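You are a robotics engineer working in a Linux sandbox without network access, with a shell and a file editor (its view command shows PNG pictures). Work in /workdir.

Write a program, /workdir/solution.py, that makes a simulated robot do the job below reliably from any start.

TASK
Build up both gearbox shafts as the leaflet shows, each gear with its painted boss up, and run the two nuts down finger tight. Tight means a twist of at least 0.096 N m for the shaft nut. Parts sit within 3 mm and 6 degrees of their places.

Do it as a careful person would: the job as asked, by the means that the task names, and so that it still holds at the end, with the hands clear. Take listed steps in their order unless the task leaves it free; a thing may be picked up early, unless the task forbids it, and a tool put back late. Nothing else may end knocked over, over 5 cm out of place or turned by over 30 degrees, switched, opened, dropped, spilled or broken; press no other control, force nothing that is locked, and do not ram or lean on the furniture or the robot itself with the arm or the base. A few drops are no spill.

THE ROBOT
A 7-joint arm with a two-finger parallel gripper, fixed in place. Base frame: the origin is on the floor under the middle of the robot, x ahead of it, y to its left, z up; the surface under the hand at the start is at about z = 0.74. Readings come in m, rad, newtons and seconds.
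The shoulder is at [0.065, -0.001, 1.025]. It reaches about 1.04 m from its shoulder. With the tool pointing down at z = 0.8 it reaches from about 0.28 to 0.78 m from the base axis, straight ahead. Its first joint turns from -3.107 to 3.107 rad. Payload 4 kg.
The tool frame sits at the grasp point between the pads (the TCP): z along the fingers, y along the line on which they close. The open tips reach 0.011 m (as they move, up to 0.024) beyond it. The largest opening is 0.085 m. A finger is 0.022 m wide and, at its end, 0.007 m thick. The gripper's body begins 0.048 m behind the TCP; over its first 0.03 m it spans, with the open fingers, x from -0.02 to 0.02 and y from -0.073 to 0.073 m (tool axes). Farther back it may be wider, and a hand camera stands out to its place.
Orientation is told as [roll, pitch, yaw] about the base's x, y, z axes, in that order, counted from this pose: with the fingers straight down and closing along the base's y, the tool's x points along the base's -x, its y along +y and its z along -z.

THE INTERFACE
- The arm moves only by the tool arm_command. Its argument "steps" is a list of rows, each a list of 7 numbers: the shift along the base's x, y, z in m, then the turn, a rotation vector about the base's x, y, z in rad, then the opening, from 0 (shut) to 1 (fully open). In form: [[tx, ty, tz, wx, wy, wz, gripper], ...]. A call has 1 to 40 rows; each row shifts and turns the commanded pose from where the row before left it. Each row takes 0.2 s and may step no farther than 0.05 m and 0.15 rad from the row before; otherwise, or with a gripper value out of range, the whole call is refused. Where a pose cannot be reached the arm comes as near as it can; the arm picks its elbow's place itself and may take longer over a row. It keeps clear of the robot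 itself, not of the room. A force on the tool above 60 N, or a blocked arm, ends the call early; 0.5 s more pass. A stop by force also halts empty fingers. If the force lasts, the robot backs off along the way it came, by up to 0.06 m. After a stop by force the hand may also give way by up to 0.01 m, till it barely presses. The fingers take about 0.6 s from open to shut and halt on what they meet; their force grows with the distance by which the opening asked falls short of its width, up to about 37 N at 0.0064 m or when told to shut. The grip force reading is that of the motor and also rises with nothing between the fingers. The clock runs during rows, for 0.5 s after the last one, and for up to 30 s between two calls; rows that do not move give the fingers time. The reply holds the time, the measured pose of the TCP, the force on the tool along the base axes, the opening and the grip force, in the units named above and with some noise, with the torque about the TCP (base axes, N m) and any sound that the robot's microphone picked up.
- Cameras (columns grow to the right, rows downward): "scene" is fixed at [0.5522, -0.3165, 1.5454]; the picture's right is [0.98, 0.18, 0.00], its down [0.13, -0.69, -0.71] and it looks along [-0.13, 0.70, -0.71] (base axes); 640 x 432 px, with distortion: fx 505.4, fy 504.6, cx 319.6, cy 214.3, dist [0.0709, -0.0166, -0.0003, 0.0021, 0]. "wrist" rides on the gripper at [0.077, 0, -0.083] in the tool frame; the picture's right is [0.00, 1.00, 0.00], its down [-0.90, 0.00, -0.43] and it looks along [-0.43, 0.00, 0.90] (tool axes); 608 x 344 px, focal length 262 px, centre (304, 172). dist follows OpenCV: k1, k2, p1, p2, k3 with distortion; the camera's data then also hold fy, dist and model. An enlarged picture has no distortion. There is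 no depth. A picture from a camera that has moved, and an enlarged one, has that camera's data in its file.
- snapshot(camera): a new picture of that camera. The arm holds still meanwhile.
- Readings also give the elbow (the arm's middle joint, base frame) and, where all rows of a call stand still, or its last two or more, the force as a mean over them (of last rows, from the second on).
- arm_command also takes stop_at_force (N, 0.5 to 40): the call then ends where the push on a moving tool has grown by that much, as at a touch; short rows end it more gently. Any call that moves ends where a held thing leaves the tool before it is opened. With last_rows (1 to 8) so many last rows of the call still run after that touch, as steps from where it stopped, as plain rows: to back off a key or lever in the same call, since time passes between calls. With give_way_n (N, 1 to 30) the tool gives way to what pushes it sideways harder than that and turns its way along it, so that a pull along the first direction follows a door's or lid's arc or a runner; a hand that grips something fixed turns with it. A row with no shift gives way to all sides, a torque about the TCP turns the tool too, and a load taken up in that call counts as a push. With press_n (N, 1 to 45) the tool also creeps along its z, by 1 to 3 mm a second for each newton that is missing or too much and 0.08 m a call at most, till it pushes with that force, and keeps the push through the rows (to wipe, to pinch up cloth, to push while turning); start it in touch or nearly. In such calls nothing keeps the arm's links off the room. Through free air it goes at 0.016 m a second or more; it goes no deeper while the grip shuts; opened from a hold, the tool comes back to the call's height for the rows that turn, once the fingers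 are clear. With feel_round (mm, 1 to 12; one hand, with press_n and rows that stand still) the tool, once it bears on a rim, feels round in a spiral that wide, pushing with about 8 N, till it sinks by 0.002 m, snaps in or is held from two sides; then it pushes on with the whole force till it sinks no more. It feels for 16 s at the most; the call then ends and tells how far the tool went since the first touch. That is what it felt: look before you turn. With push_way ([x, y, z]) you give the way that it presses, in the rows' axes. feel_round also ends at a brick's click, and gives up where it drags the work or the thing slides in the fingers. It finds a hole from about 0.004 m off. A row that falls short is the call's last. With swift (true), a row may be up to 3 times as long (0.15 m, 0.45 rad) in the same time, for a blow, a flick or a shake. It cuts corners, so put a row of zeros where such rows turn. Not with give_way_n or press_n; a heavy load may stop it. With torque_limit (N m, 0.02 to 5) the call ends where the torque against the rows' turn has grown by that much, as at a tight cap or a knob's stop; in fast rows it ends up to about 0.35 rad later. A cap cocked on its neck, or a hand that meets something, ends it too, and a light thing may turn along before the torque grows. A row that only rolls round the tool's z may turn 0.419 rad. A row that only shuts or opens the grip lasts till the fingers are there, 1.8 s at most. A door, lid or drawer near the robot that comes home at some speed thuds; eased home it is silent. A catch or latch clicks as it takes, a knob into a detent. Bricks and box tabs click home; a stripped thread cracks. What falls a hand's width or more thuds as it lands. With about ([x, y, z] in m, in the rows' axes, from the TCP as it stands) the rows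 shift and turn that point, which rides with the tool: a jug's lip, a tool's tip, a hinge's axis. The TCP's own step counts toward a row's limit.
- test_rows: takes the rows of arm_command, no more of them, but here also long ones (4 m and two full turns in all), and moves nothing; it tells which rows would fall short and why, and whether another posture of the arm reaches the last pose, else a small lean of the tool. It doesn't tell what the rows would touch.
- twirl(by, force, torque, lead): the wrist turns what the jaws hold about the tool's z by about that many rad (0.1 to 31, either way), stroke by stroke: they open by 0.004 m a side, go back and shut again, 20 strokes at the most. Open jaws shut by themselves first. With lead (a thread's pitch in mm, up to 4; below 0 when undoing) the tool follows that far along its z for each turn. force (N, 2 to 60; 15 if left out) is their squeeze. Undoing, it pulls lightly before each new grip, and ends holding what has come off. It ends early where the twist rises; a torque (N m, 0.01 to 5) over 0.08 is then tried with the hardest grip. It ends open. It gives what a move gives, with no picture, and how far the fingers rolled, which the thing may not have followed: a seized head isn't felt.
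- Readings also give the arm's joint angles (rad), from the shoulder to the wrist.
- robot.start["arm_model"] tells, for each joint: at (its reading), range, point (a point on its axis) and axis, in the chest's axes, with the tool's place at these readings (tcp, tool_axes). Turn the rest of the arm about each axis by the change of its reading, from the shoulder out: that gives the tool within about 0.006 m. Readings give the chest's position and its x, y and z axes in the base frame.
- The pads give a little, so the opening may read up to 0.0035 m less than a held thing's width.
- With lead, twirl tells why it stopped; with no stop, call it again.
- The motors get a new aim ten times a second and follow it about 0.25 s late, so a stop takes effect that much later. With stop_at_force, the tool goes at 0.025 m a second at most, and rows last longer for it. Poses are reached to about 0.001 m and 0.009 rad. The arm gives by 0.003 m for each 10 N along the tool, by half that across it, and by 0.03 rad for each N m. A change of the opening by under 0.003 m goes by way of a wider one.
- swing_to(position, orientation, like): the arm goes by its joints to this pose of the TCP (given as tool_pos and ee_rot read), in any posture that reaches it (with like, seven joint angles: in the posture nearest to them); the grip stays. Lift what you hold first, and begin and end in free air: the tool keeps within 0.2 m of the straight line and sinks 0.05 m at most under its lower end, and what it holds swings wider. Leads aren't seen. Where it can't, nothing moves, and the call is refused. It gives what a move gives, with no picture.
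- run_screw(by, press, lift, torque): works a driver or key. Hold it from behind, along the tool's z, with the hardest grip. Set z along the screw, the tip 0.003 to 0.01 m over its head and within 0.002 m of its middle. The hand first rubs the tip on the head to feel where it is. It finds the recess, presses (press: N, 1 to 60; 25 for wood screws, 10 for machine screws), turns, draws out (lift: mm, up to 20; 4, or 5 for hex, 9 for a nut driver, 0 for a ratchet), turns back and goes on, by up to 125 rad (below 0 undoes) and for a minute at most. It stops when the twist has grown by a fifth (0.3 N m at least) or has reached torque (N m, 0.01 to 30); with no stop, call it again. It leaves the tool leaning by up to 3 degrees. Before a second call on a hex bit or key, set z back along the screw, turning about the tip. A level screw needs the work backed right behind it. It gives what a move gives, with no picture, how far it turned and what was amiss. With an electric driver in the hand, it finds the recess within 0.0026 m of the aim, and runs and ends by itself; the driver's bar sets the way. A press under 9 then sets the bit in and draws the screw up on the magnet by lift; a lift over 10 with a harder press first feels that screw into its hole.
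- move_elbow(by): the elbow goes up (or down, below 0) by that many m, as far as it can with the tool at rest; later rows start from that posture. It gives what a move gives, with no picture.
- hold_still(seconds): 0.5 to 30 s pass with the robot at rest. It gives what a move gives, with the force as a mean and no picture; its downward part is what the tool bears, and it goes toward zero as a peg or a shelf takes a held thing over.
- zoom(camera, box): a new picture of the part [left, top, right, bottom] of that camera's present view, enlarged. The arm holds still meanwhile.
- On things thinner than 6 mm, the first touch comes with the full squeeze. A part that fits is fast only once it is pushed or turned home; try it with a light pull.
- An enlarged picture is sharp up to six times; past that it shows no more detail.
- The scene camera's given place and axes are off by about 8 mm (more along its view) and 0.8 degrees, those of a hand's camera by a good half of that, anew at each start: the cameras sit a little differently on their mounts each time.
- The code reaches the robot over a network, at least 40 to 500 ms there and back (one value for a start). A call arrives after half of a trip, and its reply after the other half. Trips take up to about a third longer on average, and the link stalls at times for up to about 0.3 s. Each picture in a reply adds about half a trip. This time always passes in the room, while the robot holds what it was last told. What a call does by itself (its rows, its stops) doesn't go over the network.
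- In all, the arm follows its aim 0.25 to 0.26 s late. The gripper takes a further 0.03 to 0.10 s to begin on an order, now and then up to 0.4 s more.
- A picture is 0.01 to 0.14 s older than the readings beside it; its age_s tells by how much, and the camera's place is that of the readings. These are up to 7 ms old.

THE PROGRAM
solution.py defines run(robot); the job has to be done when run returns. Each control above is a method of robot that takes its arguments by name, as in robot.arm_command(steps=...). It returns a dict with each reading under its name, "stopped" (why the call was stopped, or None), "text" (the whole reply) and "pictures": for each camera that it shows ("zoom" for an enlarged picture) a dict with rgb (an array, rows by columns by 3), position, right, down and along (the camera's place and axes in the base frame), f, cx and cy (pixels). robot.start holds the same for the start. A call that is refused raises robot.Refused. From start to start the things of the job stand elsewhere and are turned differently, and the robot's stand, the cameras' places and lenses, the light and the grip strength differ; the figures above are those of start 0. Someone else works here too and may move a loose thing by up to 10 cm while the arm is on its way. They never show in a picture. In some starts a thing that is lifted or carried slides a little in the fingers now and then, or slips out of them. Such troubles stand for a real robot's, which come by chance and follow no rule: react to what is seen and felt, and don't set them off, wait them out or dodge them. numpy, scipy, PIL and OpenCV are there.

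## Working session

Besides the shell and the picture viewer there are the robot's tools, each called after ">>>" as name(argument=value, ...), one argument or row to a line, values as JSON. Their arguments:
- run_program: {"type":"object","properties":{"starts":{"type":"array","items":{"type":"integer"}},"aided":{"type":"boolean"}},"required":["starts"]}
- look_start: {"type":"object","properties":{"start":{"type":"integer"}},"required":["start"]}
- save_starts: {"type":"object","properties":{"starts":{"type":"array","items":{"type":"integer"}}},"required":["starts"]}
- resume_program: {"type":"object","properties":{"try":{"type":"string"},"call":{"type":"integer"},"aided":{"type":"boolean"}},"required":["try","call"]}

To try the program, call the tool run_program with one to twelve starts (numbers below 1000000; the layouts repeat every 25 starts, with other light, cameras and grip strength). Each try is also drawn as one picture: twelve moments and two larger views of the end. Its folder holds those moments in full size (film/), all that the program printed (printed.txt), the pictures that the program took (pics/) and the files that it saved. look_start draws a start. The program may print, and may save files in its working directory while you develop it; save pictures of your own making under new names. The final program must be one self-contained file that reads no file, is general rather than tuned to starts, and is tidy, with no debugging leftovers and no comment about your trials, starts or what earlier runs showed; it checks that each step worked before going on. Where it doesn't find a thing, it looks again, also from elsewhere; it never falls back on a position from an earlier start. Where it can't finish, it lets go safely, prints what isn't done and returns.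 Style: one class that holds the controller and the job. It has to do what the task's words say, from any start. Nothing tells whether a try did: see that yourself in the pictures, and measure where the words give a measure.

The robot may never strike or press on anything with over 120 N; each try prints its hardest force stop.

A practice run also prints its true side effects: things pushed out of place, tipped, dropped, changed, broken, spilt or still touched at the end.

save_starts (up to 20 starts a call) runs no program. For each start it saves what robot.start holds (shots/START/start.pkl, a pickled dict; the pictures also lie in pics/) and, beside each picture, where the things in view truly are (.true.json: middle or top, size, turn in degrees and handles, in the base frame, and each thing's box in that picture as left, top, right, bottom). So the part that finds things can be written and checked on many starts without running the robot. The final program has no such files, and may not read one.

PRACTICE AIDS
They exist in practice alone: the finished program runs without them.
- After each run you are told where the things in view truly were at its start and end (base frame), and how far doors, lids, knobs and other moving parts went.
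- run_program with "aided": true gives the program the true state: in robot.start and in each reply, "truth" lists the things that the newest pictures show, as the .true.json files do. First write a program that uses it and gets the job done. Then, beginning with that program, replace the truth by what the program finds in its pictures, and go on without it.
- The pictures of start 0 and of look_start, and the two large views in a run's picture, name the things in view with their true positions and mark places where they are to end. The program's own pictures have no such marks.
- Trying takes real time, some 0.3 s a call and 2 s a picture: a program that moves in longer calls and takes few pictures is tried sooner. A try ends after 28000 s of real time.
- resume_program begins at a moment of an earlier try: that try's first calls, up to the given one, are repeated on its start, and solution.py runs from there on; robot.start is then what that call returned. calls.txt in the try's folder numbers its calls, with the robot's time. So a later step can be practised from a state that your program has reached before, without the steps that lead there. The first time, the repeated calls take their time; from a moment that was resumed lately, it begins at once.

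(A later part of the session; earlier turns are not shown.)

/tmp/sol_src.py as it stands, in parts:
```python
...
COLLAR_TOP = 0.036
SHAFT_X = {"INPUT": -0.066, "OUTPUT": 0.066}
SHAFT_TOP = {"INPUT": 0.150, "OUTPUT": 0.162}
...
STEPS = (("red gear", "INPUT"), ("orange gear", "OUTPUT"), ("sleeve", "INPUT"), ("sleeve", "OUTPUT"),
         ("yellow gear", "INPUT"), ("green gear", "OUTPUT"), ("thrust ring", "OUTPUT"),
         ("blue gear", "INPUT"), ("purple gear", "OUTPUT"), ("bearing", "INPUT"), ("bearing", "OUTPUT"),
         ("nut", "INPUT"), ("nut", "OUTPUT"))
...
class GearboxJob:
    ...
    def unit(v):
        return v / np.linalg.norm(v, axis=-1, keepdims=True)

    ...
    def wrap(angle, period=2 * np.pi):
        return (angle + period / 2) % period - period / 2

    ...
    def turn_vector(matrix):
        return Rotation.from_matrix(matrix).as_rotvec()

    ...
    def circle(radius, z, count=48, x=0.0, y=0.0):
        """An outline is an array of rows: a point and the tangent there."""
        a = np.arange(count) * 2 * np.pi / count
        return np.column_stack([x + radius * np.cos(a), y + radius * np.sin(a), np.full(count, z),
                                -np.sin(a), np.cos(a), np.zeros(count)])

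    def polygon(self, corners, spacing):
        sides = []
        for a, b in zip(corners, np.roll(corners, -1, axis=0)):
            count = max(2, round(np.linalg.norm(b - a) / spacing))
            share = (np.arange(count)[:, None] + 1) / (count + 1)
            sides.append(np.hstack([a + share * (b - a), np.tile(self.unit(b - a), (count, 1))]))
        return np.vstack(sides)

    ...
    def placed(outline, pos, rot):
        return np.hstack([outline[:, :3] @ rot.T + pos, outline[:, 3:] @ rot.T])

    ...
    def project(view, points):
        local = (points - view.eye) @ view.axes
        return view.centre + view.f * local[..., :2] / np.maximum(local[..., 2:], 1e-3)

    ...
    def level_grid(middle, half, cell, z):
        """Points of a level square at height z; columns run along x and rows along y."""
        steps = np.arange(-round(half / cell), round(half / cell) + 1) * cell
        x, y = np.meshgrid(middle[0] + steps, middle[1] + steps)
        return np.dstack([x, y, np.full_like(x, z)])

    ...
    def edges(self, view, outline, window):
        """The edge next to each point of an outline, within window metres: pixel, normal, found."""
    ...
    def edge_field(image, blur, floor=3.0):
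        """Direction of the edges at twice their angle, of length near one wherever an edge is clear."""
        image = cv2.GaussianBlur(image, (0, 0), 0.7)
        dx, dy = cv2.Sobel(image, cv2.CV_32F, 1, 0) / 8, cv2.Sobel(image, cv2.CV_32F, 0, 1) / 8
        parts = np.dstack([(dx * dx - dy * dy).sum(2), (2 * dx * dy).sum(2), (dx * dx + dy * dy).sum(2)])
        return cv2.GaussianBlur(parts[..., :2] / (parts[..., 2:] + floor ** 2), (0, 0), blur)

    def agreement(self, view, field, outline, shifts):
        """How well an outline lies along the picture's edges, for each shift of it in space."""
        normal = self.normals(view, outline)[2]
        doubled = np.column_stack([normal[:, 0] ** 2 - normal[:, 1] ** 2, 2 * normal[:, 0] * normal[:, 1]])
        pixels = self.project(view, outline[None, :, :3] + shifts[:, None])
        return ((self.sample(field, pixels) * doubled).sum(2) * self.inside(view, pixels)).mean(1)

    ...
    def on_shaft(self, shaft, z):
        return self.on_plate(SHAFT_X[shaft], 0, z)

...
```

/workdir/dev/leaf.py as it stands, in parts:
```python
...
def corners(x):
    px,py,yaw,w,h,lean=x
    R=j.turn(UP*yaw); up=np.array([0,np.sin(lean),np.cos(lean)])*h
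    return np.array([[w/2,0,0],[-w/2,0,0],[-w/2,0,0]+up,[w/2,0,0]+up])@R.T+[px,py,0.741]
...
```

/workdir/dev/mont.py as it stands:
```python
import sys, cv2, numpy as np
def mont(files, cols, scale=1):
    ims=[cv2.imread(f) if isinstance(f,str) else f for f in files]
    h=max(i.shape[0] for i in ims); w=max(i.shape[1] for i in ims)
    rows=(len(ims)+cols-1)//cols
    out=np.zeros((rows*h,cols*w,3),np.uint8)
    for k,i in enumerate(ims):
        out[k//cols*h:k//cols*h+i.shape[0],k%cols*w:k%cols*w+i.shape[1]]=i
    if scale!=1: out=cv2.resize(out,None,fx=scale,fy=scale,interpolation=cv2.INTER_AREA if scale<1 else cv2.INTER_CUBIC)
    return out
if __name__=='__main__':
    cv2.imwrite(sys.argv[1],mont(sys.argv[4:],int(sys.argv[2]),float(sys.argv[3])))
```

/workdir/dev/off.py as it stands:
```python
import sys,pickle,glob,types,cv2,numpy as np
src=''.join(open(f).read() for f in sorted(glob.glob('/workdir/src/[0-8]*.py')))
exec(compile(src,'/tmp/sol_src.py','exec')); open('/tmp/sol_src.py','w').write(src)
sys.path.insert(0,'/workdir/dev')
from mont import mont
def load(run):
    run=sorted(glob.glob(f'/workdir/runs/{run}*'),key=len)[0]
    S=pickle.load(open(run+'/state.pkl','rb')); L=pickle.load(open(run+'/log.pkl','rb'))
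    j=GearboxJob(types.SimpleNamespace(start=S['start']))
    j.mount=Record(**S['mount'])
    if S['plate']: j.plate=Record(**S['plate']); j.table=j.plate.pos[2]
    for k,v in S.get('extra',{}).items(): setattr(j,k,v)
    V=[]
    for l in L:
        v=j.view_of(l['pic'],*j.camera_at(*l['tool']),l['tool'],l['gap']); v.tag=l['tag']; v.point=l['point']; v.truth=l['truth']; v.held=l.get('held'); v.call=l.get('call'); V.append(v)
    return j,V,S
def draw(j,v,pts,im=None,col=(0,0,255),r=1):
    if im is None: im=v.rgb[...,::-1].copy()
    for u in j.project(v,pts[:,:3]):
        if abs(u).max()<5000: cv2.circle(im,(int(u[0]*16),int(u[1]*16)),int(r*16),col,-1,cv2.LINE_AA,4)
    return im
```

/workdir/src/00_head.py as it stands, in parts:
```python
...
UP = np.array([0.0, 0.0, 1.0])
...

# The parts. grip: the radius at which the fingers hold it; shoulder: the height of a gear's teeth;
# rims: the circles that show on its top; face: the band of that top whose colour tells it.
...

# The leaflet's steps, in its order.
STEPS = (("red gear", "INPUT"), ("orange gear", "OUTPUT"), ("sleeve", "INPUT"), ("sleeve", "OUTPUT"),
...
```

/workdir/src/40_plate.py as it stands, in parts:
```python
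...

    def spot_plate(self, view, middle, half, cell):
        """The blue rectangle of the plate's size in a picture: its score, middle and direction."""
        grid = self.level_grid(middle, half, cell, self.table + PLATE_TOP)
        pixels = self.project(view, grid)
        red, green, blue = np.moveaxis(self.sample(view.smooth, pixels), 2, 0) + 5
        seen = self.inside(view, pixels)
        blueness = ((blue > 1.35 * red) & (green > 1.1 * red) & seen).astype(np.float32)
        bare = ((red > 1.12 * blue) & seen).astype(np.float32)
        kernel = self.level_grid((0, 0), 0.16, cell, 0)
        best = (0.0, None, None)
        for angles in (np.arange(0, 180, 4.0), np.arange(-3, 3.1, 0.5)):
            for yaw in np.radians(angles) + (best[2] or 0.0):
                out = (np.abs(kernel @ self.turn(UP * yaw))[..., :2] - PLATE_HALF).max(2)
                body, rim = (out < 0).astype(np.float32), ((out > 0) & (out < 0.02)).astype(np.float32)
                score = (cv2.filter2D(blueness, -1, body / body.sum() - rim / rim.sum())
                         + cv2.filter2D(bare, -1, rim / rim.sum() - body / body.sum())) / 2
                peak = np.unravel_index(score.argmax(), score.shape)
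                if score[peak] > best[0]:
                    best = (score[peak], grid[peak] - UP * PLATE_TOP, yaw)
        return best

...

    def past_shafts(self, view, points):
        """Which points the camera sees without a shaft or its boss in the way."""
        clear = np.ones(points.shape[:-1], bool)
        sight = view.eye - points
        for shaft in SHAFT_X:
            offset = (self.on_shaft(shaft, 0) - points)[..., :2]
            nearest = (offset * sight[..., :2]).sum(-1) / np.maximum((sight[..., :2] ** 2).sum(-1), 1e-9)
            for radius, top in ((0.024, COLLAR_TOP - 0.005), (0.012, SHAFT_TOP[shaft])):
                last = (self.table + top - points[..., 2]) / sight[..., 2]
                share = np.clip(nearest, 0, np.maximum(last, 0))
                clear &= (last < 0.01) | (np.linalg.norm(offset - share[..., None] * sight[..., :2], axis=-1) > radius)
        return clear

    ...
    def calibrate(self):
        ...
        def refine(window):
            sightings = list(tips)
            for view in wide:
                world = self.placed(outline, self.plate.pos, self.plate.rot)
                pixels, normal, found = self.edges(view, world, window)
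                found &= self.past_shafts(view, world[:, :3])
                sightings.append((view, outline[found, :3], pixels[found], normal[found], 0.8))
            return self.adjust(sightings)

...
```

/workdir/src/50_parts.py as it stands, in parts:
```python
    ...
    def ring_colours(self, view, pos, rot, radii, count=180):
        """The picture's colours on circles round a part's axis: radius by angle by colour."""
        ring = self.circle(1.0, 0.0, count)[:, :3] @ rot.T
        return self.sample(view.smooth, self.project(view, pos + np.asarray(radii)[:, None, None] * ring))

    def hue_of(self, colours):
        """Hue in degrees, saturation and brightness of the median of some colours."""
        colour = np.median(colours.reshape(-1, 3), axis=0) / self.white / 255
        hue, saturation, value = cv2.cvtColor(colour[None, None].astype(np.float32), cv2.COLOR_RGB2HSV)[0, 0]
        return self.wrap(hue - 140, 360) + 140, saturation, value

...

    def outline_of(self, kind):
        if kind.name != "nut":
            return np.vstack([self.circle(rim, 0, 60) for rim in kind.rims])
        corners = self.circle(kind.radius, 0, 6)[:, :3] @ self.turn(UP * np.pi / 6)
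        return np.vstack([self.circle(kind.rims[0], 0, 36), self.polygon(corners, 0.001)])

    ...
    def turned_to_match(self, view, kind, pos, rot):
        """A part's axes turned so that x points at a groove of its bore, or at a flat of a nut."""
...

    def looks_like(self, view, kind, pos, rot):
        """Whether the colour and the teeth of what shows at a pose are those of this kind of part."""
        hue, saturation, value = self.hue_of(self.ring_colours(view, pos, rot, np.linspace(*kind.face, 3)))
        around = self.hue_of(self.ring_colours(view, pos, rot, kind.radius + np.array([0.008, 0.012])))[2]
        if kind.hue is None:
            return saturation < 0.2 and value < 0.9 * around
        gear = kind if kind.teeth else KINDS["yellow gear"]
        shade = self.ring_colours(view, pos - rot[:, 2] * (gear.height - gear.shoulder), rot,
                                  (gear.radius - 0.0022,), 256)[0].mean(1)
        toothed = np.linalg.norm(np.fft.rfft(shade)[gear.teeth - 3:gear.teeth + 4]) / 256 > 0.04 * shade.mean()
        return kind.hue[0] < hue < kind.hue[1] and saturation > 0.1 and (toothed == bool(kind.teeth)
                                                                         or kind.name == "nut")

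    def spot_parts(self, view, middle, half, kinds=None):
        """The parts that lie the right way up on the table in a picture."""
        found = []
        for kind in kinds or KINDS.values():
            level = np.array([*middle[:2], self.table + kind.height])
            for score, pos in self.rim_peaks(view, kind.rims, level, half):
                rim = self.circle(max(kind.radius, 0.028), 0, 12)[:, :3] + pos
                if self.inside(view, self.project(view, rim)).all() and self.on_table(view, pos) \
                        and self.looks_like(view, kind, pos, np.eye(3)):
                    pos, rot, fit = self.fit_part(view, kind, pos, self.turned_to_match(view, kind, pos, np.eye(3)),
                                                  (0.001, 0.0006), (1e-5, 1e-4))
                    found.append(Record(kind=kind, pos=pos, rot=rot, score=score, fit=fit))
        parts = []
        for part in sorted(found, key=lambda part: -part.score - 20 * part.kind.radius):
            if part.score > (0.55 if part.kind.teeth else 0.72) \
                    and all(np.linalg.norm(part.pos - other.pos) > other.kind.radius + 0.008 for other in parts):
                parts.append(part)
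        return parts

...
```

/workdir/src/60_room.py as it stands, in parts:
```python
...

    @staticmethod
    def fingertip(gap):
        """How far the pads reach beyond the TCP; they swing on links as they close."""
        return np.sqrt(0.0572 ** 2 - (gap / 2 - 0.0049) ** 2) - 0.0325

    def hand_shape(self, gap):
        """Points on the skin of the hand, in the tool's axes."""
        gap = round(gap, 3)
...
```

View /workdir/dev/m.png

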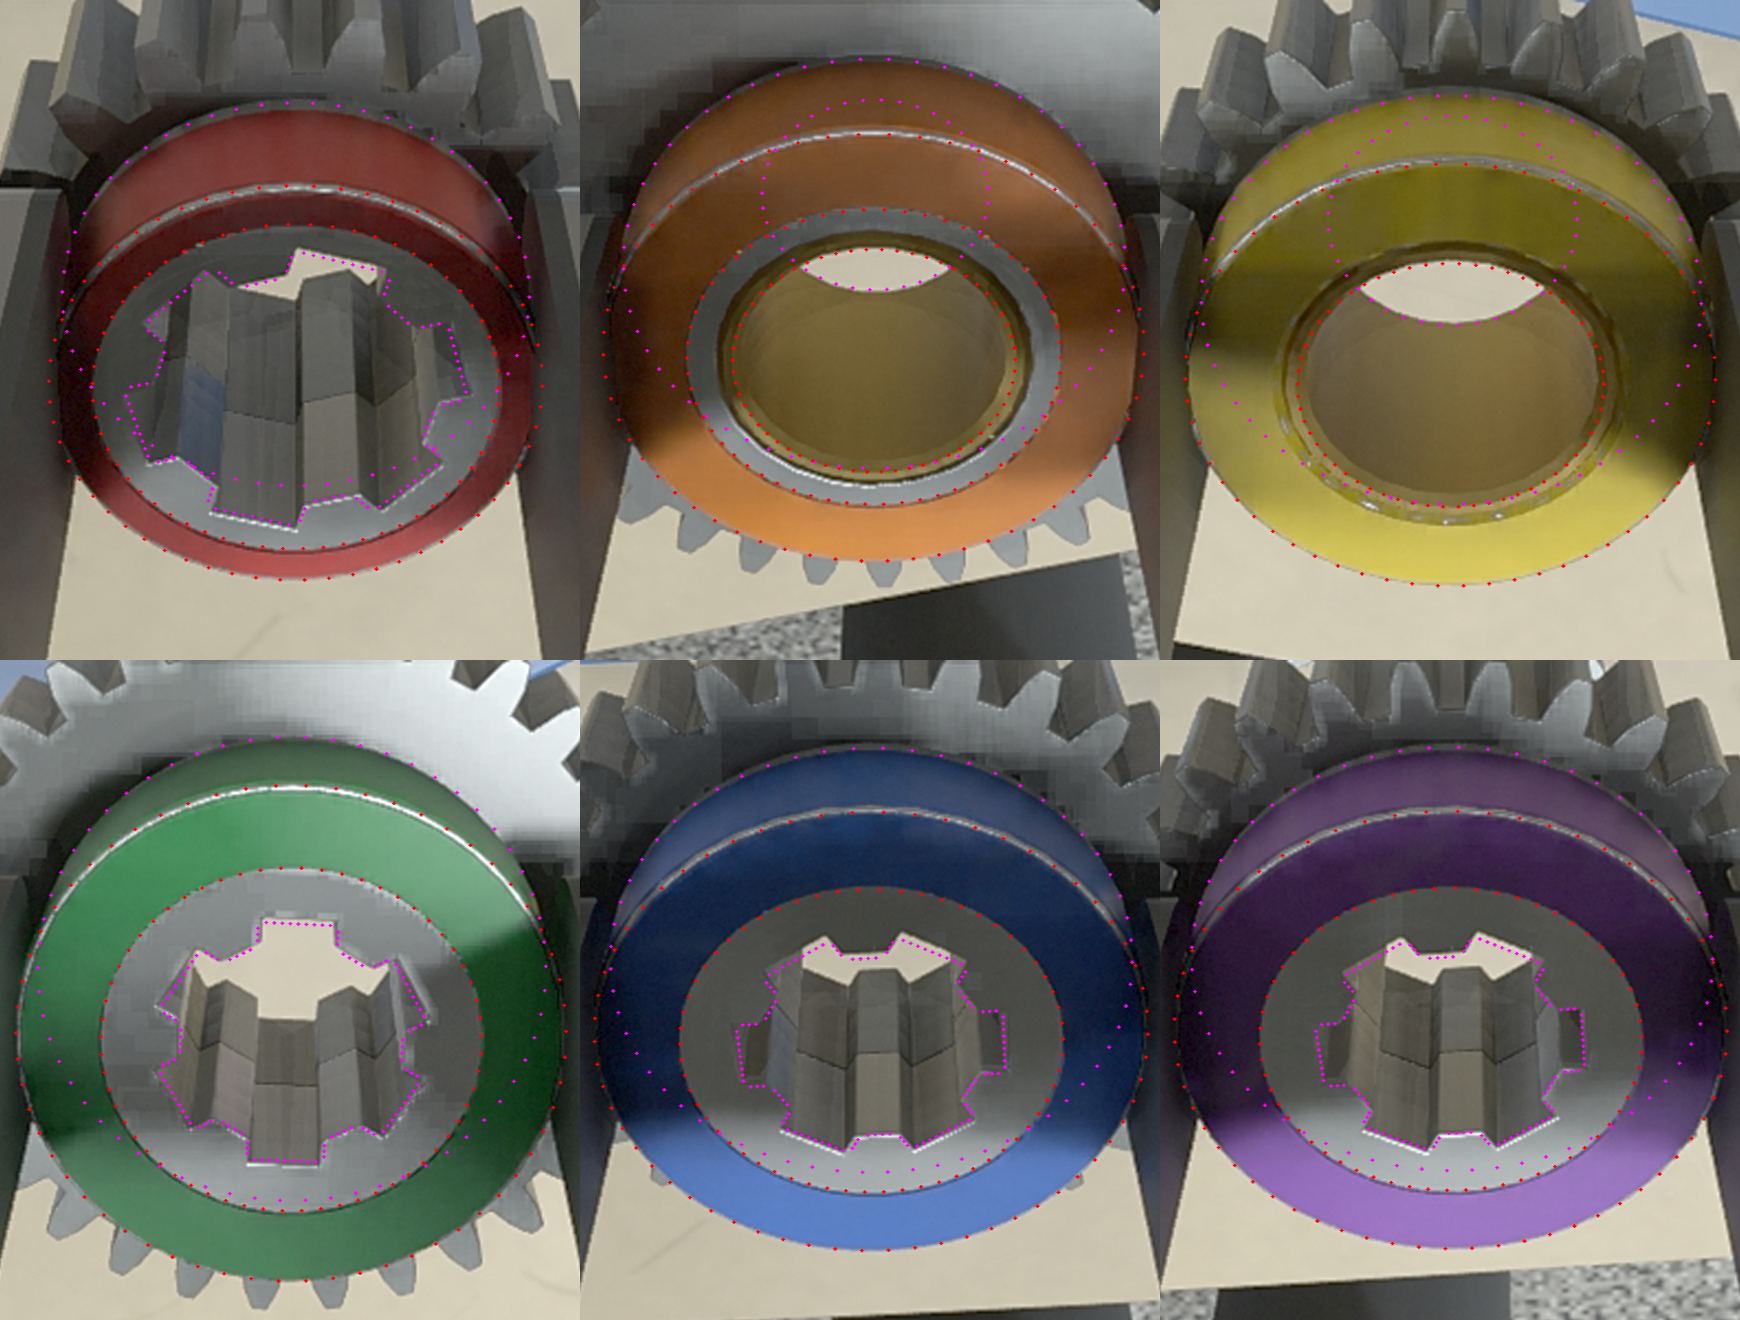

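```bash
cd /workdir; python3 - <<'E'
import re
s=open('src/00_head.py').read()
a=s.index('# The parts. grip'); b=s.index("# The leaflet's steps")
s=s[:a]+'''# The parts. grip: the radius at which the fingers hold it; shoulder: the height of a gear's teeth; rims: the
# circles that show on its top, a chamfer's depth below it; face: the band of that top whose colour tells it.
KINDS = {kind.name: kind for kind in (
    Record(name="red gear", height=0.024, radius=0.0205, grip=0.0152, shoulder=0.014, teeth=19, splined=True,
           rims=(0.01236, 0.0150), chamfer=0.0, face=(0.0130, 0.0144), hue=(-35, 12)),
    Record(name="orange gear", height=0.024, radius=0.0365, grip=0.0212, shoulder=0.012, teeth=35, splined=False,
           rims=(0.0110, 0.01455, 0.0210), chamfer=0.0, face=(0.0155, 0.0200), hue=(10, 36)),
    Record(name="yellow gear", height=0.022, radius=0.0245, grip=0.0192, shoulder=0.012, teeth=23, splined=False,
           rims=(0.0110, 0.0190), chamfer=0.0, face=(0.0135, 0.0182), hue=(36, 75)),
    Record(name="green gear", height=0.024, radius=0.0325, grip=0.0212, shoulder=0.012, teeth=31, splined=True,
           rims=(0.01455, 0.0210), chamfer=0.0, face=(0.0155, 0.0200), hue=(100, 170)),
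    Record(name="blue gear", height=0.022, radius=0.0295, grip=0.0212, shoulder=0.012, teeth=28, splined=True,
           rims=(0.01455, 0.0210), chamfer=0.0, face=(0.0155, 0.0200), hue=(200, 245)),
    Record(name="purple gear", height=0.022, radius=0.0275, grip=0.0212, shoulder=0.012, teeth=26, splined=True,
           rims=(0.01455, 0.0210), chamfer=0.0, face=(0.0155, 0.0200), hue=(245, 310)),
    Record(name="sleeve", height=0.016, radius=0.014, grip=0.014, shoulder=0.0, teeth=0, splined=False,
           rims=(0.01045, 0.0140), chamfer=0.0007, face=(0.0116, 0.0129), hue=None),
    Record(name="thrust ring", height=0.010, radius=0.020, grip=0.020, shoulder=0.0, teeth=0, splined=False,
           rims=(0.01045, 0.0200), chamfer=0.0007, face=(0.0120, 0.0188), hue=(30, 110)),
    Record(name="bearing", height=0.013, radius=0.021, grip=0.021, shoulder=0.0, teeth=0, splined=False,
           rims=(0.00785, 0.0115, 0.0175, 0.0210), chamfer=0.0006, face=(0.0130, 0.0160), hue=None),
    Record(name="nut", height=0.014, radius=0.0139, grip=0.012, shoulder=0.0, teeth=0, splined=False,
           rims=(0.0065, 0.0126), chamfer=0.0, face=(0.0080, 0.0110), hue=(30, 110)))}
NUT = KINDS["nut"]
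# One of the six grooves of a splined bore, as the x and y of its corners.
GROOVE = ((0.0081, -0.003), (0.0102, -0.003), (0.0102, 0.003), (0.0081, 0.003))

'''+s[b:]
open('src/00_head.py','w').write(s)
s=open('src/50_parts.py').read()
a=s.index('    def outline_of'); b=s.index('    def looks_like')
s=s[:a]+'''    def outline_of(self, kind, eye):
        """The edges of a part that show from an eye, all in the part's own axes."""
        rims = [self.circle(rim, -kind.chamfer, 60) for rim in kind.rims]
        if kind is NUT:
            rims[-1] = self.polygon(self.circle(kind.radius, 0, 6)[:, :3] @ self.turn(UP * np.pi / 6), 0.001)
        if kind.splined:
            rims.insert(0, self.polygon(np.array([self.turn(UP * n * np.pi / 3) @ [x, y, 0]
                                                  for n in range(6) for x, y in GROOVE]), 0.001))
        bore, wall = (rim - np.eye(6)[2] * (kind.height - 2 * kind.chamfer) for rim in (rims[0], rims[-1]))
        mouth = bore[:, :2] + (eye[:2] - bore[:, :2]) * kind.height / (eye[2] + kind.height)
        through = np.linalg.norm(mouth, axis=1) < np.linalg.norm(bore[:, :2], axis=1).min() - 0.0005
        facing = (self.unit(wall[:, :2]) * self.unit(eye - wall[:, :3])[:, :2]).sum(1) > 0.3
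        return np.vstack([*rims, bore[through], wall[facing & (kind.teeth == 0)]])

    def best_pose(self, view, kind, pos, rots, shifts, blur):
        """Of some turns and shifts of a part, those that put it best on the picture's edges: score, pos, rot."""
        field = self.edge_field(view.smooth, blur * view.f / np.linalg.norm(pos - view.eye))
        scores = np.array([self.agreement(view, field, self.placed(
            self.outline_of(kind, rot.T @ (view.eye - pos)), pos, rot), shifts) for rot in rots])
        turn, shift = np.unravel_index(scores.argmax(), scores.shape)
        return scores.max(), pos + shifts[shift], rots[turn]

    def fit_part(self, view, kind, pos, rot, windows, play):
        """Fits a part's pose to the edges near it; play is how far its height and its tilt may give."""
        keyed = kind.splined or kind is NUT
        if keyed:
            rots = rot @ self.turn(np.outer(np.radians(np.arange(-30, 30, 2)), UP))
            rot = self.best_pose(view, kind, pos, rots, np.zeros((1, 3)), 0.0002)[2]
        outline, scale = self.outline_of(kind, rot.T @ (view.eye - pos)), np.linalg.norm(pos - view.eye) / view.f
        spread, x = np.array([0.02, 0.02, play[0], play[1], play[1], 0.5]), np.zeros(6)

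        def pose(x):
            return pos + rot @ x[:3], rot @ self.turn([x[3], x[4], 0]) @ self.turn(UP * x[5] * keyed)

        def misses(x):
            return ((self.project(view, self.placed(outline, *pose(x))[:, :3]) - pixels) * normal).sum(1) * scale

        for window in windows:
            pixels, normal, found = self.edges(view, self.placed(outline, *pose(x)), window)
            sigma = max(window / 3, 0.4 * scale)
            x = least_squares(lambda x: np.r_[misses(x) * found / sigma, np.repeat(x / spread, 10)], x,
                              loss="cauchy", x_scale=spread).x
        return *pose(x), np.mean(found & (np.abs(misses(x)) < max(0.0004, scale)))

'''+s[b:]
s=s.replace('''self.fit_part(view, kind, pos, self.turned_to_match(view, kind, pos, np.eye(3)),
                                                  (0.001, 0.0006), (1e-5, 1e-4))''','''self.fit_part(view, kind, pos, np.eye(3), (0.001, 0.0006), (1e-5, 1e-4))''')
s=s.replace('''and (toothed == bool(kind.teeth)
                                                                         or kind.name == "nut")''','''and (toothed == bool(kind.teeth) or kind is NUT)''')
open('src/50_parts.py','w').write(s)
E
cat > dev/t9.py <<'E'
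exec(open('/workdir/dev/off.py').read())
import time
np.set_printoptions(suppress=True,linewidth=200)
rng=np.random.default_rng(0)
j,V,S=load('011_start3')
for i,v in enumerate(V):
    if v.tag not in KINDS: continue
    k=KINDS[v.tag]; h=v.held; T=v.tool[1]
    if h is not None and v.tool[0][2]>j.table+.19:
        pos,rot=v.tool[0]+T@h.pos,T@h.rot
        for n in range(3):
            p0=pos+T@(rng.uniform(-1,1,3)*[.005,0,.005])*(n>0); r0=j.turn(T[:,1]*rng.uniform(-.2,.2)*(n>0))@rot
            t=time.time()
            sh=j.level_grid((0,0),0.007,0.0005,0).reshape(-1,3)[:,[0,2,1]]@T.T
            sc,p,r=j.best_pose(v,k,p0,j.turn(np.outer(np.arange(-.3,.31,.05),T[:,1]))@r0,sh,0.0003)
            p,r,f=j.fit_part(v,k,p,r,(0.001,0.0006,0.0004),(0.02,0.3))
            print(i,k.name,round(sc,2),'d(tool)',(T.T@(p-pos)*1000).round(2),'rot',np.degrees(T.T@j.turn_vector(r@rot.T)).round(1),round(f,2),round(time.time()-t,2))
    elif h is None and v.tool[0][2]<j.table+.1:
        s=j.spot_parts(v,v.point,k.radius+.012,[k])
        tr=[t for t in v.truth if np.linalg.norm(np.array(t['centre'][:2])-s[0].pos[:2])<.01][0]
        print('   table',k.name,((s[0].pos[:2]-tr['centre'][:2])*1000).round(1),round(j.wrap(np.degrees(j.turn_vector(s[0].rot)[2])-tr['yaw'],60),1),round(s[0].score,2),round(s[0].fit,2))
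E
python3 dev/t9.py
```

```text
   table red gear [-0.5  0. ] -0.3 0.86 0.99
22 red gear 0.54 d(tool) [-0.22  0.06 -1.16] rot [ 0.4 -0.3  0.4] 0.95 0.33
22 red gear 0.55 d(tool) [-0.26  0.06 -1.14] rot [ 0.5 -0.2  0.3] 0.94 0.32
22 red gear 0.55 d(tool) [-0.26  0.06 -1.15] rot [ 0.4 -0.2  0.3] 0.94 0.33
   table orange gear [-0.1 -0.1] -22.0 0.89 0.98
27 orange gear 0.66 d(tool) [0.68 0.03 1.23] rot [ 0.3  0.3 -0. ] 0.95 0.24
27 orange gear 0.64 d(tool) [0.46 0.04 1.4 ] rot [ 0.5  0.5 -0. ] 0.94 0.23
27 orange gear 0.67 d(tool) [0.57 0.05 1.32] rot [ 0.5  0.4 -0. ] 0.94 0.24
   table sleeve [-0.8 -0.6] 6.0 0.73 0.87
31 sleeve 0.59 d(tool) [-0.18  0.01 -0.85] rot [ 0.1 -0.1  0. ] 0.97 0.21
31 sleeve 0.58 d(tool) [-0.18  0.01 -0.85] rot [ 0.1 -0.1  0. ] 0.96 0.2
31 sleeve 0.56 d(tool) [-0.18  0.01 -0.85] rot [ 0.1 -0.1  0. ] 0.96 0.19
   table sleeve [-0.1 -0.6] 21.0 0.83 0.93
   table sleeve [-0.6 -0.1] -23.0 0.84 0.97
39 sleeve 0.54 d(tool) [ 0.43  0.02 -1.06] rot [0.1 0.1 0. ] 0.92 0.18
39 sleeve 0.53 d(tool) [ 0.43  0.02 -1.07] rot [0.1 0.1 0. ] 0.92 0.19
39 sleeve 0.52 d(tool) [ 0.42  0.02 -1.06] rot [0.1 0.1 0. ] 0.92 0.2
   table yellow gear [-0.2  0. ] -8.0 0.82 0.94
   table yellow gear [ 0.1 -0.3] 7.0 0.82 0.92
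46 yellow gear 0.67 d(tool) [-0.42 -0.05 -0.48] rot [-0.3  0.8  0. ] 0.96 0.19
46 yellow gear 0.66 d(tool) [-0.4  -0.06 -0.5 ] rot [-0.4  0.8  0. ] 0.95 0.19
46 yellow gear 0.65 d(tool) [-0.4  -0.06 -0.5 ] rot [-0.4  0.8  0. ] 0.95 0.19
   table green gear [-0.6  0.4] 0.5 0.87 0.99
50 green gear 0.62 d(tool) [ 0.21  0.03 -0.72] rot [ 0.  -0.2 -0.4] 0.99 0.32
50 green gear 0.59 d(tool) [ 0.2   0.03 -0.71] rot [-0.  -0.2 -0.4] 0.99 0.33
50 green gear 0.59 d(tool) [ 0.21  0.03 -0.72] rot [ 0.  -0.2 -0.3] 0.99 0.32
   table thrust ring [-0.2  0. ] -10.0 0.93 0.84
54 thrust ring 0.72 d(tool) [ 0.11  0.06 -0.83] rot [0.1 0.  0. ] 0.96 0.2
54 thrust ring 0.72 d(tool) [ 0.11  0.06 -0.83] rot [0.1 0.  0. ] 0.96 0.2
54 thrust ring 0.7 d(tool) [ 0.12  0.06 -0.84] rot [0.1 0.  0. ] 0.95 0.21
   table blue gear [-0.7 -0.6] 0.1 0.88 0.97
58 blue gear 0.58 d(tool) [ 0.17  0.04 -0.75] rot [ 0.  -0.3  0.2] 0.97 0.33
58 blue gear 0.59 d(tool) [ 0.2   0.05 -0.81] rot [ 0.1 -0.3  0.4] 0.98 0.31
58 blue gear 0.6 d(tool) [ 0.08  0.04 -0.66] rot [ 0.  -0.4  0.2] 0.97 0.3
   table purple gear [-0.7  0.2] 0.2 0.91 0.99
63 purple gear 0.59 d(tool) [-0.12 -0.01 -0.72] rot [-0.  -0.3 -0.9] 0.95 0.32
63 purple gear 0.58 d(tool) [-0.03  0.01 -0.79] rot [ 0.1 -0.4 -0.9] 0.96 0.31
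63 purple gear 0.58 d(tool) [-0.03  0.01 -0.79] rot [ 0.1 -0.4 -1. ] 0.96 0.29
   table bearing [-0.3 -0.2] -26.0 0.89 0.94
67 bearing 0.66 d(tool) [-0.33 -0.01 -0.42] rot [-0.1 -0.4  0. ] 0.99 0.32
67 bearing 0.67 d(tool) [-0.33 -0.01 -0.42] rot [-0.1 -0.4  0. ] 0.99 0.32
67 bearing 0.67 d(tool) [-0.33 -0.01 -0.42] rot [-0.1 -0.4 -0. ] 0.99 0.3
   table bearing [-0.2  0.3] 1.0 0.9 0.9
72 bearing 0.67 d(tool) [-0.4   0.02 -0.7 ] rot [ 0.1 -0.4  0. ] 0.98 0.31
72 bearing 0.69 d(tool) [-0.39  0.02 -0.72] rot [ 0.1 -0.4  0. ] 0.99 0.32
72 bearing 0.68 d(tool) [-0.38  0.01 -0.73] rot [ 0.1 -0.4 -0. ] 0.99 0.29
   table nut [-0.3 -0.3] 3.5 0.82 0.91
76 nut 0.56 d(tool) [ 0.16 -0.01 -0.91] rot [-0.1  0.6 -0.8] 0.99 0.24
76 nut 0.54 d(tool) [ 0.16 -0.01 -0.91] rot [-0.1  0.6 -0.8] 0.99 0.25
76 nut 0.56 d(tool) [ 0.16 -0.01 -0.91] rot [-0.1  0.6 -0.8] 0.99 0.26
```

```bash
cd /workdir; cat dev/t2.py; sed -i 's/level = np.array(\[\*middle\[:2\], self.table + kind.height\])/level = np.array([*middle[:2], self.table + kind.height - kind.chamfer])/; s/                rim = self.circle(max(kind.radius, 0.028), 0, 12)\[:, :3\] + pos/                pos = pos + UP * kind.chamfer\n&/' src/50_parts.py; python3 dev/t9.py | grep table
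```

```text
from off import *
import glob,os,collections,time
np.set_printoptions(suppress=True,linewidth=200)
def kname(n): return {'black spacer sleeve':'sleeve','sealed bearing':'bearing','bronze thrust ring':'thrust ring','shaft nut':'nut'}.get(n,n.replace(' marked',''))
R=collections.defaultdict(list)
for r in sorted(glob.glob('/workdir/runs/007_*')):
    j,V,S=load(os.path.basename(r)); T=S['start']['truth']; seen=set()
    t0=time.time()
    for vi,v in enumerate(V):
        if v.tag!='scan': continue
        hit=set()
        for p in j.spot_parts(v,v.point,0.35):
            i=min(range(13),key=lambda i:np.linalg.norm(np.array(T[i]['centre'][:2])-p.pos[:2])); d=p.pos[:2]-T[i]['centre'][:2]
            if kname(T[i]['name'])==p.kind.name and np.linalg.norm(d)<0.004:
                hit.add(i); R[p.kind.name].append([p.score,p.fit,*(d*1000),np.degrees(j.wrap(j.turn_vector(p.rot)[2]-np.radians(T[i]['yaw']),np.pi/3))])
            else: print('FALSE',r[-9:],vi,p.kind.name,round(p.score,2),round(p.fit,2),j.project(v,p.pos).round(),T[i]['name'],d.round(3))
        for i,t in enumerate(T):
            k=KINDS[kname(t['name'])]; c=np.array([*t['centre'][:2],j.table+k.height])
            if i not in hit and j.inside(v,j.project(v,j.circle(k.radius+.003,0,16)[:,:3]+c)).all(): print('missed',r[-9:],vi,k.name,j.project(v,c).round())
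        seen|=hit
    print(r[-9:],round(time.time()-t0,1),'never seen',[T[i]['name'] for i in range(13) if i not in seen])
for k,x in R.items():
    x=np.array(x); print(k,len(x),x.min(0).round(2),np.median(x,0).round(2),x.max(0).round(2))
   table red gear [-0.5  0. ] -0.3 0.86 0.99
   table orange gear [-0.1 -0.1] -22.0 0.89 0.98
   table sleeve [-0.8 -0.6] 6.0 0.72 0.87
   table sleeve [-0.1 -0.6] 21.0 0.83 0.95
   table sleeve [-0.6 -0.1] -23.0 0.83 0.96
   table yellow gear [-0.2  0. ] -8.0 0.82 0.94
   table yellow gear [ 0.1 -0.3] 7.0 0.82 0.92
   table green gear [-0.6  0.4] 0.5 0.87 0.99
   table thrust ring [-0.2  0. ] -10.0 0.92 0.84
   table blue gear [-0.7 -0.6] 0.1 0.88 0.97
   table purple gear [-0.7  0.2] 0.2 0.91 0.99
   table bearing [-0.3 -0.2] -26.0 0.9 0.94
   table bearing [-0.2  0.3] 1.0 0.9 0.9
   table nut [-0.3 -0.3] 3.5 0.82 0.91
```

```bash
cd /workdir; sed -i 's/part.score > (0.55 if part.kind.teeth else 0.72)/part.score > 0.55/' src/50_parts.py; cd dev; timeout 550 python3 t2.py
```

```text
missed _start105 17 sleeve [285. 320.]
missed _start105 19 nut [ 27. 114.]
_start105 8.8 never seen []
_start111 8.4 never seen []
FALSE _start131 19 bearing 0.66 0.49 [229. 208.] black spacer sleeve [0.001 0.002]
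missed _start131 19 sleeve [229. 211.]
missed _start131 19 nut [29. 58.]
_start131 8.1 never seen ['black spacer sleeve']
FALSE 7_start27 19 bearing 0.71 0.47 [200. 113.] black spacer sleeve [0.001 0.001]
missed 7_start27 19 sleeve [199. 115.]
missed 7_start27 19 nut [425. 323.]
7_start27 8.0 never seen ['black spacer sleeve']
FALSE 7_start33 18 bearing 0.65 0.43 [317. 187.] black spacer sleeve [-0.002  0.005]
missed 7_start33 18 sleeve [321. 192.]
FALSE 7_start33 19 bearing 0.66 0.46 [265. 168.] black spacer sleeve [0.001 0.001]
missed 7_start33 19 sleeve [266. 171.]
7_start33 8.3 never seen ['black spacer sleeve']
missed 7_start53 18 sleeve [495.  28.]
missed 7_start53 20 sleeve [ 26. 236.]
7_start53 7.9 never seen []
FALSE 7_start59 18 nut 0.6 0.5 [389. 316.] black spacer sleeve [0.001 0.008]
missed 7_start59 18 sleeve [391. 324.]
missed 7_start59 20 sleeve [53. 38.]
FALSE 7_start59 21 bearing 0.65 0.43 [210. 213.] black spacer sleeve [0.005 0.003]
missed 7_start59 21 sleeve [135. 305.]
missed 7_start59 21 sleeve [208. 219.]
7_start59 8.3 never seen []
07_start7 8.2 never seen []
missed 7_start79 18 purple gear [502. 318.]
7_start79 8.1 never seen []
7_start85 8.3 never seen []
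yellow gear 18 [  0.74   0.62  -0.99  -0.79 -19.  ] [ 0.91  0.92 -0.13  0.18 13.  ] [ 0.97  1.    0.42  1.41 30.  ]
nut 30 [ 0.82  0.8  -0.98 -1.01 -6.09] [0.89 0.93 0.05 0.1  0.36] [ 0.92  0.98  0.79  1.31 10.84]
blue gear 17 [ 0.67  0.82 -1.25 -1.17 -0.85] [ 0.94  0.94 -0.28 -0.35  0.2 ] [0.95 0.99 0.42 0.23 1.03]
red gear 16 [ 0.63  0.71 -0.96 -1.21 -0.75] [ 0.82  0.95 -0.26  0.08 -0.14] [0.91 0.99 1.95 1.18 6.54]
sleeve 23 [  0.76   0.75  -1.56  -1.58 -30.  ] [ 0.8   0.94 -0.35 -0.54  5.  ] [ 0.83  0.99  0.62  1.61 29.  ]
orange gear 13 [  0.96   0.92  -0.54  -0.75 -27.  ] [  0.96   0.96  -0.21  -0.21 -21.  ] [ 0.97  1.    0.9   0.83 14.  ]
bearing 33 [  0.91   0.9   -1.34  -1.71 -30.  ] [  0.97   0.97  -0.19   0.14 -17.  ] [ 0.99  1.    0.55  1.98 28.  ]
thrust ring 15 [  0.91   0.68  -0.58  -1.41 -30.  ] [ 0.96  0.89  0.26 -0.04 -8.  ] [ 0.98  0.97  0.94  1.95 26.  ]
purple gear 15 [ 0.8   0.9  -0.8  -0.75 -0.74] [ 0.86  0.96 -0.22 -0.01 -0.11] [0.93 1.   0.79 1.07 1.53]
green gear 12 [ 0.9   0.9  -0.66 -0.96 -0.92] [ 0.94  0.95 -0.03  0.24  0.22] [0.95 0.99 1.42 0.91 0.84]
```

```bash
cd /workdir; python3 - <<'E'
s=open('src/50_parts.py').read()
s=s.replace('''            if part.score > 0.55 \\
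''','''            if part.score + part.fit > 1.3 \\
''')
open('src/50_parts.py','w').write(s)
E
cat > dev/t10.py <<'E'
exec(open('/workdir/dev/off.py').read())
np.set_printoptions(suppress=True,linewidth=200)
j,V,S=load('011_start3')
ims=[]
for i in (75,30):
    v=V[i];k=KINDS[v.tag]
    p=j.spot_parts(v,v.point,k.radius+.012,[k])[0]
    im=(np.clip((v.rgb[...,::-1]/255.)**0.6,0,1)*255).astype(np.uint8)
    s=3; im=cv2.resize(im,None,fx=s,fy=s,interpolation=cv2.INTER_CUBIC)
    w=Record(**vars(v)); w.f=v.f*s; w.centre=(v.centre+.5)*s-.5
    draw(j,w,j.placed(j.outline_of(k,p.rot.T@(v.eye-p.pos)),p.pos,p.rot),im,(0,0,255),1.2)
    ims.append(im[200:850,600:1250])
cv2.imwrite('dev/m.png',np.hstack(ims))
# on-shaft
for i in (24,28,33,40,47,51,55,60,64,69,73):
    v=V[i]; shaft=min(SHAFT_X,key=lambda s:np.linalg.norm(j.on_shaft(s,0)[:2]-v.point[:2]))
    names=[n for n,s in STEPS if s==shaft]; a=names.index(v.tag); seat=v.point[2]-j.table-KINDS[v.tag].height
    for name,st in ((v.tag,seat),(names[a+1],seat+KINDS[v.tag].height)):
        k=KINDS[name]; pos=j.on_shaft(shaft,st+k.height)
        hs=np.arange(-.004,SHAFT_TOP[shaft]-st,.0005)
        sc,p,r=j.best_pose(v,k,pos,[j.plate.rot],np.outer(hs,UP),0.0004)
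        p,r,f=j.fit_part(v,k,p,r,(0.001,0.0006),(0.002,0.02))
        print(i,name,'TRUE ' if name==v.tag else 'false',round(sc,2),round(f,2),((p-pos)*1000).round(1),np.round(j.hue_of(j.ring_colours(v,p,r,np.linspace(*k.face,3))),2))
E
python3 dev/t10.py
```

```text
24 red gear TRUE  0.33 0.64 [0.  0.2 0. ] [-4.17  0.39  0.45]
24 sleeve false 0.16 0.45 [-0.2  0.1 -3.8] [-36.66   0.1    0.32]
28 orange gear TRUE  0.44 0.7 [0.3 0.  1. ] [15.54  0.52  0.64]
28 sleeve false 0.19 0.49 [-0.   0.  -3.7] [33.62  0.24  0.34]
33 sleeve TRUE  0.32 0.66 [-0.   0.   0.6] [283.36   0.01   0.3 ]
33 yellow gear false 0.07 0.47 [0.  0.  4.2] [202.08   0.26   0.51]
40 sleeve TRUE  0.33 0.57 [-0.   0.3  0.9] [224.37   0.09   0.28]
40 green gear false 0.03 0.41 [ 0.3  0.3 -3.4] [31.08  0.27  0.47]
47 yellow gear TRUE  0.38 0.79 [ 0.1 -0.1  0.1] [42.77  0.48  0.51]
47 blue gear false 0.04 0.43 [ 0.1  0.1 -3.8] [43.34  0.18  0.6 ]
51 green gear TRUE  0.41 0.74 [-0.1  0.2  1.1] [138.92   0.35   0.43]
51 thrust ring false 0.29 0.69 [ 1.2 -0.5 -2.2] [138.38   0.32   0.43]
55 thrust ring TRUE  0.37 0.69 [ 0.   0.1 -0.1] [41.08  0.53  0.4 ]
55 purple gear false 0.07 0.51 [ 0.6 -0.1 -3.4] [44.94  0.45  0.58]
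60 blue gear TRUE  0.44 0.82 [ 0.2 -0.3  1. ] [224.64   0.53   0.41]
60 bearing false 0.17 0.43 [-0.  -0.1 -3.6] [211.5    0.44   0.5 ]
64 purple gear TRUE  0.43 0.84 [0.1 0.  1.3] [275.08   0.35   0.36]
64 bearing false 0.16 0.46 [-0.9 -0.  -3.1] [277.21   0.38   0.56]
69 bearing TRUE  0.58 0.88 [-0.5 -0.3  0.5] [223.55   0.11   0.17]
69 nut false 0.27 0.59 [-0.2 -0.1 -3.1] [225.06   0.1    0.26]
73 bearing TRUE  0.52 0.77 [ 0.1 -0.1  0.6] [220.91   0.12   0.15]
73 nut false 0.24 0.48 [-0.3 -0.2 -4.7] [223.06   0.11   0.24]
```

View /workdir/dev/m.png

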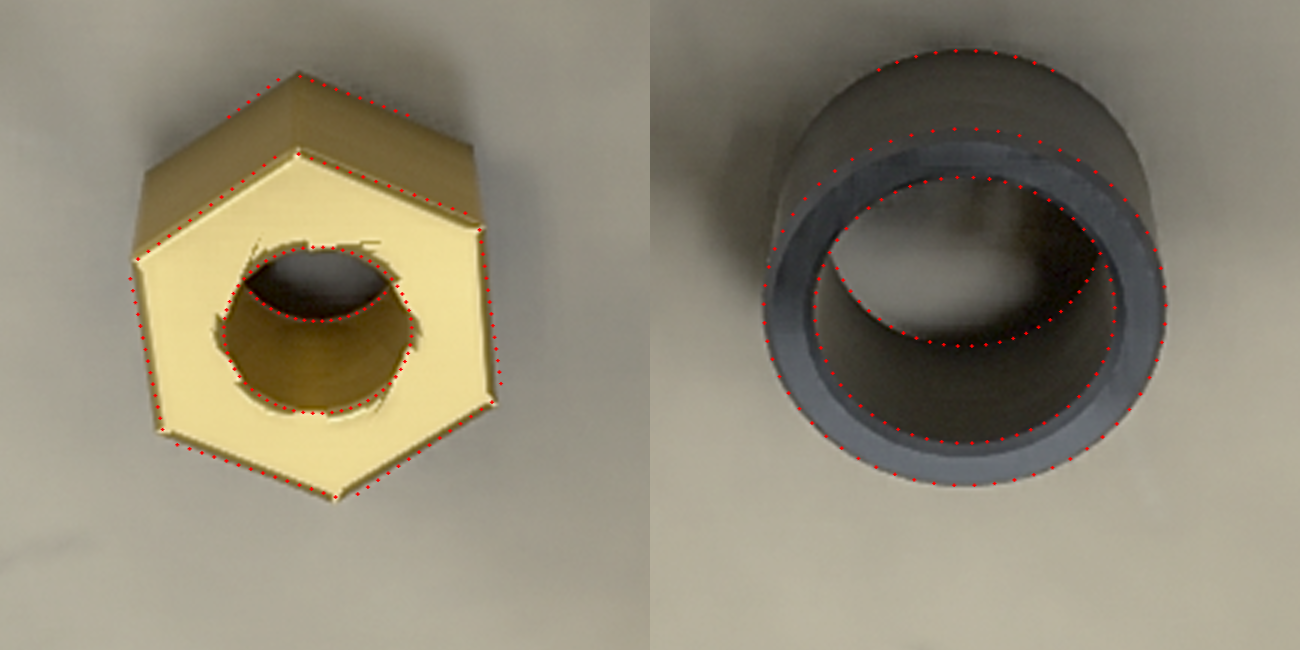

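```bash
cd /workdir; python3 - <<'E'
s=open('src/50_parts.py').read()
s=s.replace('''    def outline_of(self, kind, eye):
        """The edges of a part that show from an eye, all in the part's own axes."""
        rims =''','''    def outline_of(self, view, kind, pos, rot):
        """The edges of a part that the camera can see, in the part's own axes."""
        eye = rot.T @ (view.eye - pos)
        rims =''')
s=s.replace('''        return np.vstack([*rims, bore[through], wall[facing & (kind.teeth == 0)]])
''','''        outline = np.vstack([*rims, bore[through], wall[facing & (kind.teeth == 0)]])
        return outline[self.past_shafts(view, outline[:, :3] @ rot.T + pos)]
''')
s=s.replace('''        scores = np.array([self.agreement(view, field, self.placed(
            self.outline_of(kind, rot.T @ (view.eye - pos)), pos, rot), shifts) for rot in rots])''','''        scores = np.array([self.agreement(view, field, self.placed(self.outline_of(view, kind, pos, rot), pos, rot),
                                          shifts) for rot in rots])''')
s=s.replace("self.outline_of(kind, rot.T @ (view.eye - pos)), np","self.outline_of(view, kind, pos, rot), np")
open('src/50_parts.py','w').write(s)
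s=open('src/40_plate.py').read()
s=s.replace('''    def past_shafts(self, view, points):''','''    def past_shafts(self, view, points, margin=0.0):''')
s=s.replace('''            for radius, top in ((0.024, COLLAR_TOP - 0.005), (0.012, SHAFT_TOP[shaft])):
                last = (self.table + top - points[..., 2]) / sight[..., 2]
                share = np.clip(nearest, 0, np.maximum(last, 0))
                clear &= (last < 0.01) | (np.linalg.norm(offset - share[..., None] * sight[..., :2], axis=-1) > radius)
''','''            for radius, top in self.profile(shaft):
                last = (self.table + top - points[..., 2]) / sight[..., 2]
                share = np.clip(nearest, 0, np.maximum(last, 0))[..., None]
                clear &= (last < 0.01) | (np.linalg.norm(offset - share * sight[..., :2], axis=-1) > radius + margin)
''')
s=s.replace('''    def spot_plate(''','''    @staticmethod
    def profile(shaft):
        """The radius and the top of a shaft's boss, splines, journal and thread."""
        top = SHAFT_TOP[shaft]
        return (0.022, COLLAR_TOP - 0.005), (0.010, top - 0.030), (0.0075, top - 0.017), (0.006, top)

    def spot_plate(''')
s=s.replace("self.past_shafts(view, world[:, :3])","self.past_shafts(view, world[:, :3], 0.002)")
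open('src/40_plate.py','w').write(s)
E
sed -i 's/j.outline_of(k,p.rot.T@(v.eye-p.pos))/j.outline_of(v,k,p.pos,p.rot)/; s/np.outer(hs,UP),0.0004/np.outer(hs,UP),0.0002/' dev/t10.py; python3 dev/t10.py
```

```text
24 red gear TRUE  0.85 0.97 [0.  0.2 0. ] [-4.17  0.39  0.45]
24 sleeve false 0.31 0.57 [-0.2 -0.1 -4.5] [-32.06   0.09   0.32]
28 orange gear TRUE  0.82 0.98 [0.3 0.  0.9] [15.54  0.52  0.64]
28 sleeve false 0.41 0.61 [ 0.  -0.  -3.9] [34.9   0.26  0.34]
33 sleeve TRUE  0.77 0.89 [-0.1  0.   0.4] [273.79   0.01   0.3 ]
33 yellow gear false 0.11 0.42 [ 0.1 -0.1 -3.6] [82.82  0.01  0.37]
40 sleeve TRUE  0.74 0.88 [-0.1  0.3  0.4] [224.22   0.1    0.28]
40 green gear false 0.08 0.42 [ 0.1 -0.1  3.3] [14.23  0.23  0.51]
47 yellow gear TRUE  0.7 0.93 [ 0.1 -0.1 -0. ] [42.67  0.48  0.51]
47 blue gear false 0.09 0.39 [ 0.4  0.  -4.3] [43.43  0.19  0.59]
51 green gear TRUE  0.82 0.96 [-0.   0.2  1.4] [139.33   0.35   0.43]
51 thrust ring false 0.46 0.87 [ 1.1 -0.4 -3.4] [137.63   0.32   0.43]
55 thrust ring TRUE  0.75 0.92 [ 0.   0.1 -0.2] [40.49  0.53  0.4 ]
55 purple gear false 0.14 0.47 [ 0.5 -0.  -4.1] [44.08  0.47  0.57]
60 blue gear TRUE  0.71 0.98 [ 0.2 -0.3  0.9] [224.53   0.53   0.41]
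60 bearing false 0.22 0.45 [ 0.1 -0.2 -4.4] [210.46   0.38   0.45]
64 purple gear TRUE  0.73 0.97 [-0.   0.1  1. ] [275.13   0.35   0.36]
64 bearing false 0.2 0.4 [-0.  -0.1 -4.9] [279.43   0.33   0.48]
69 bearing TRUE  0.75 0.97 [-0.5 -0.3  0.5] [223.61   0.11   0.17]
69 nut false 0.29 0.6 [ 0.3 -0.2 -3. ] [223.15   0.11   0.26]
73 bearing TRUE  0.7 0.85 [-0.3 -0.4 -0.5] [222.59   0.12   0.15]
73 nut false 0.25 0.59 [ 0.2 -0.1 -4.2] [221.78   0.11   0.23]
```

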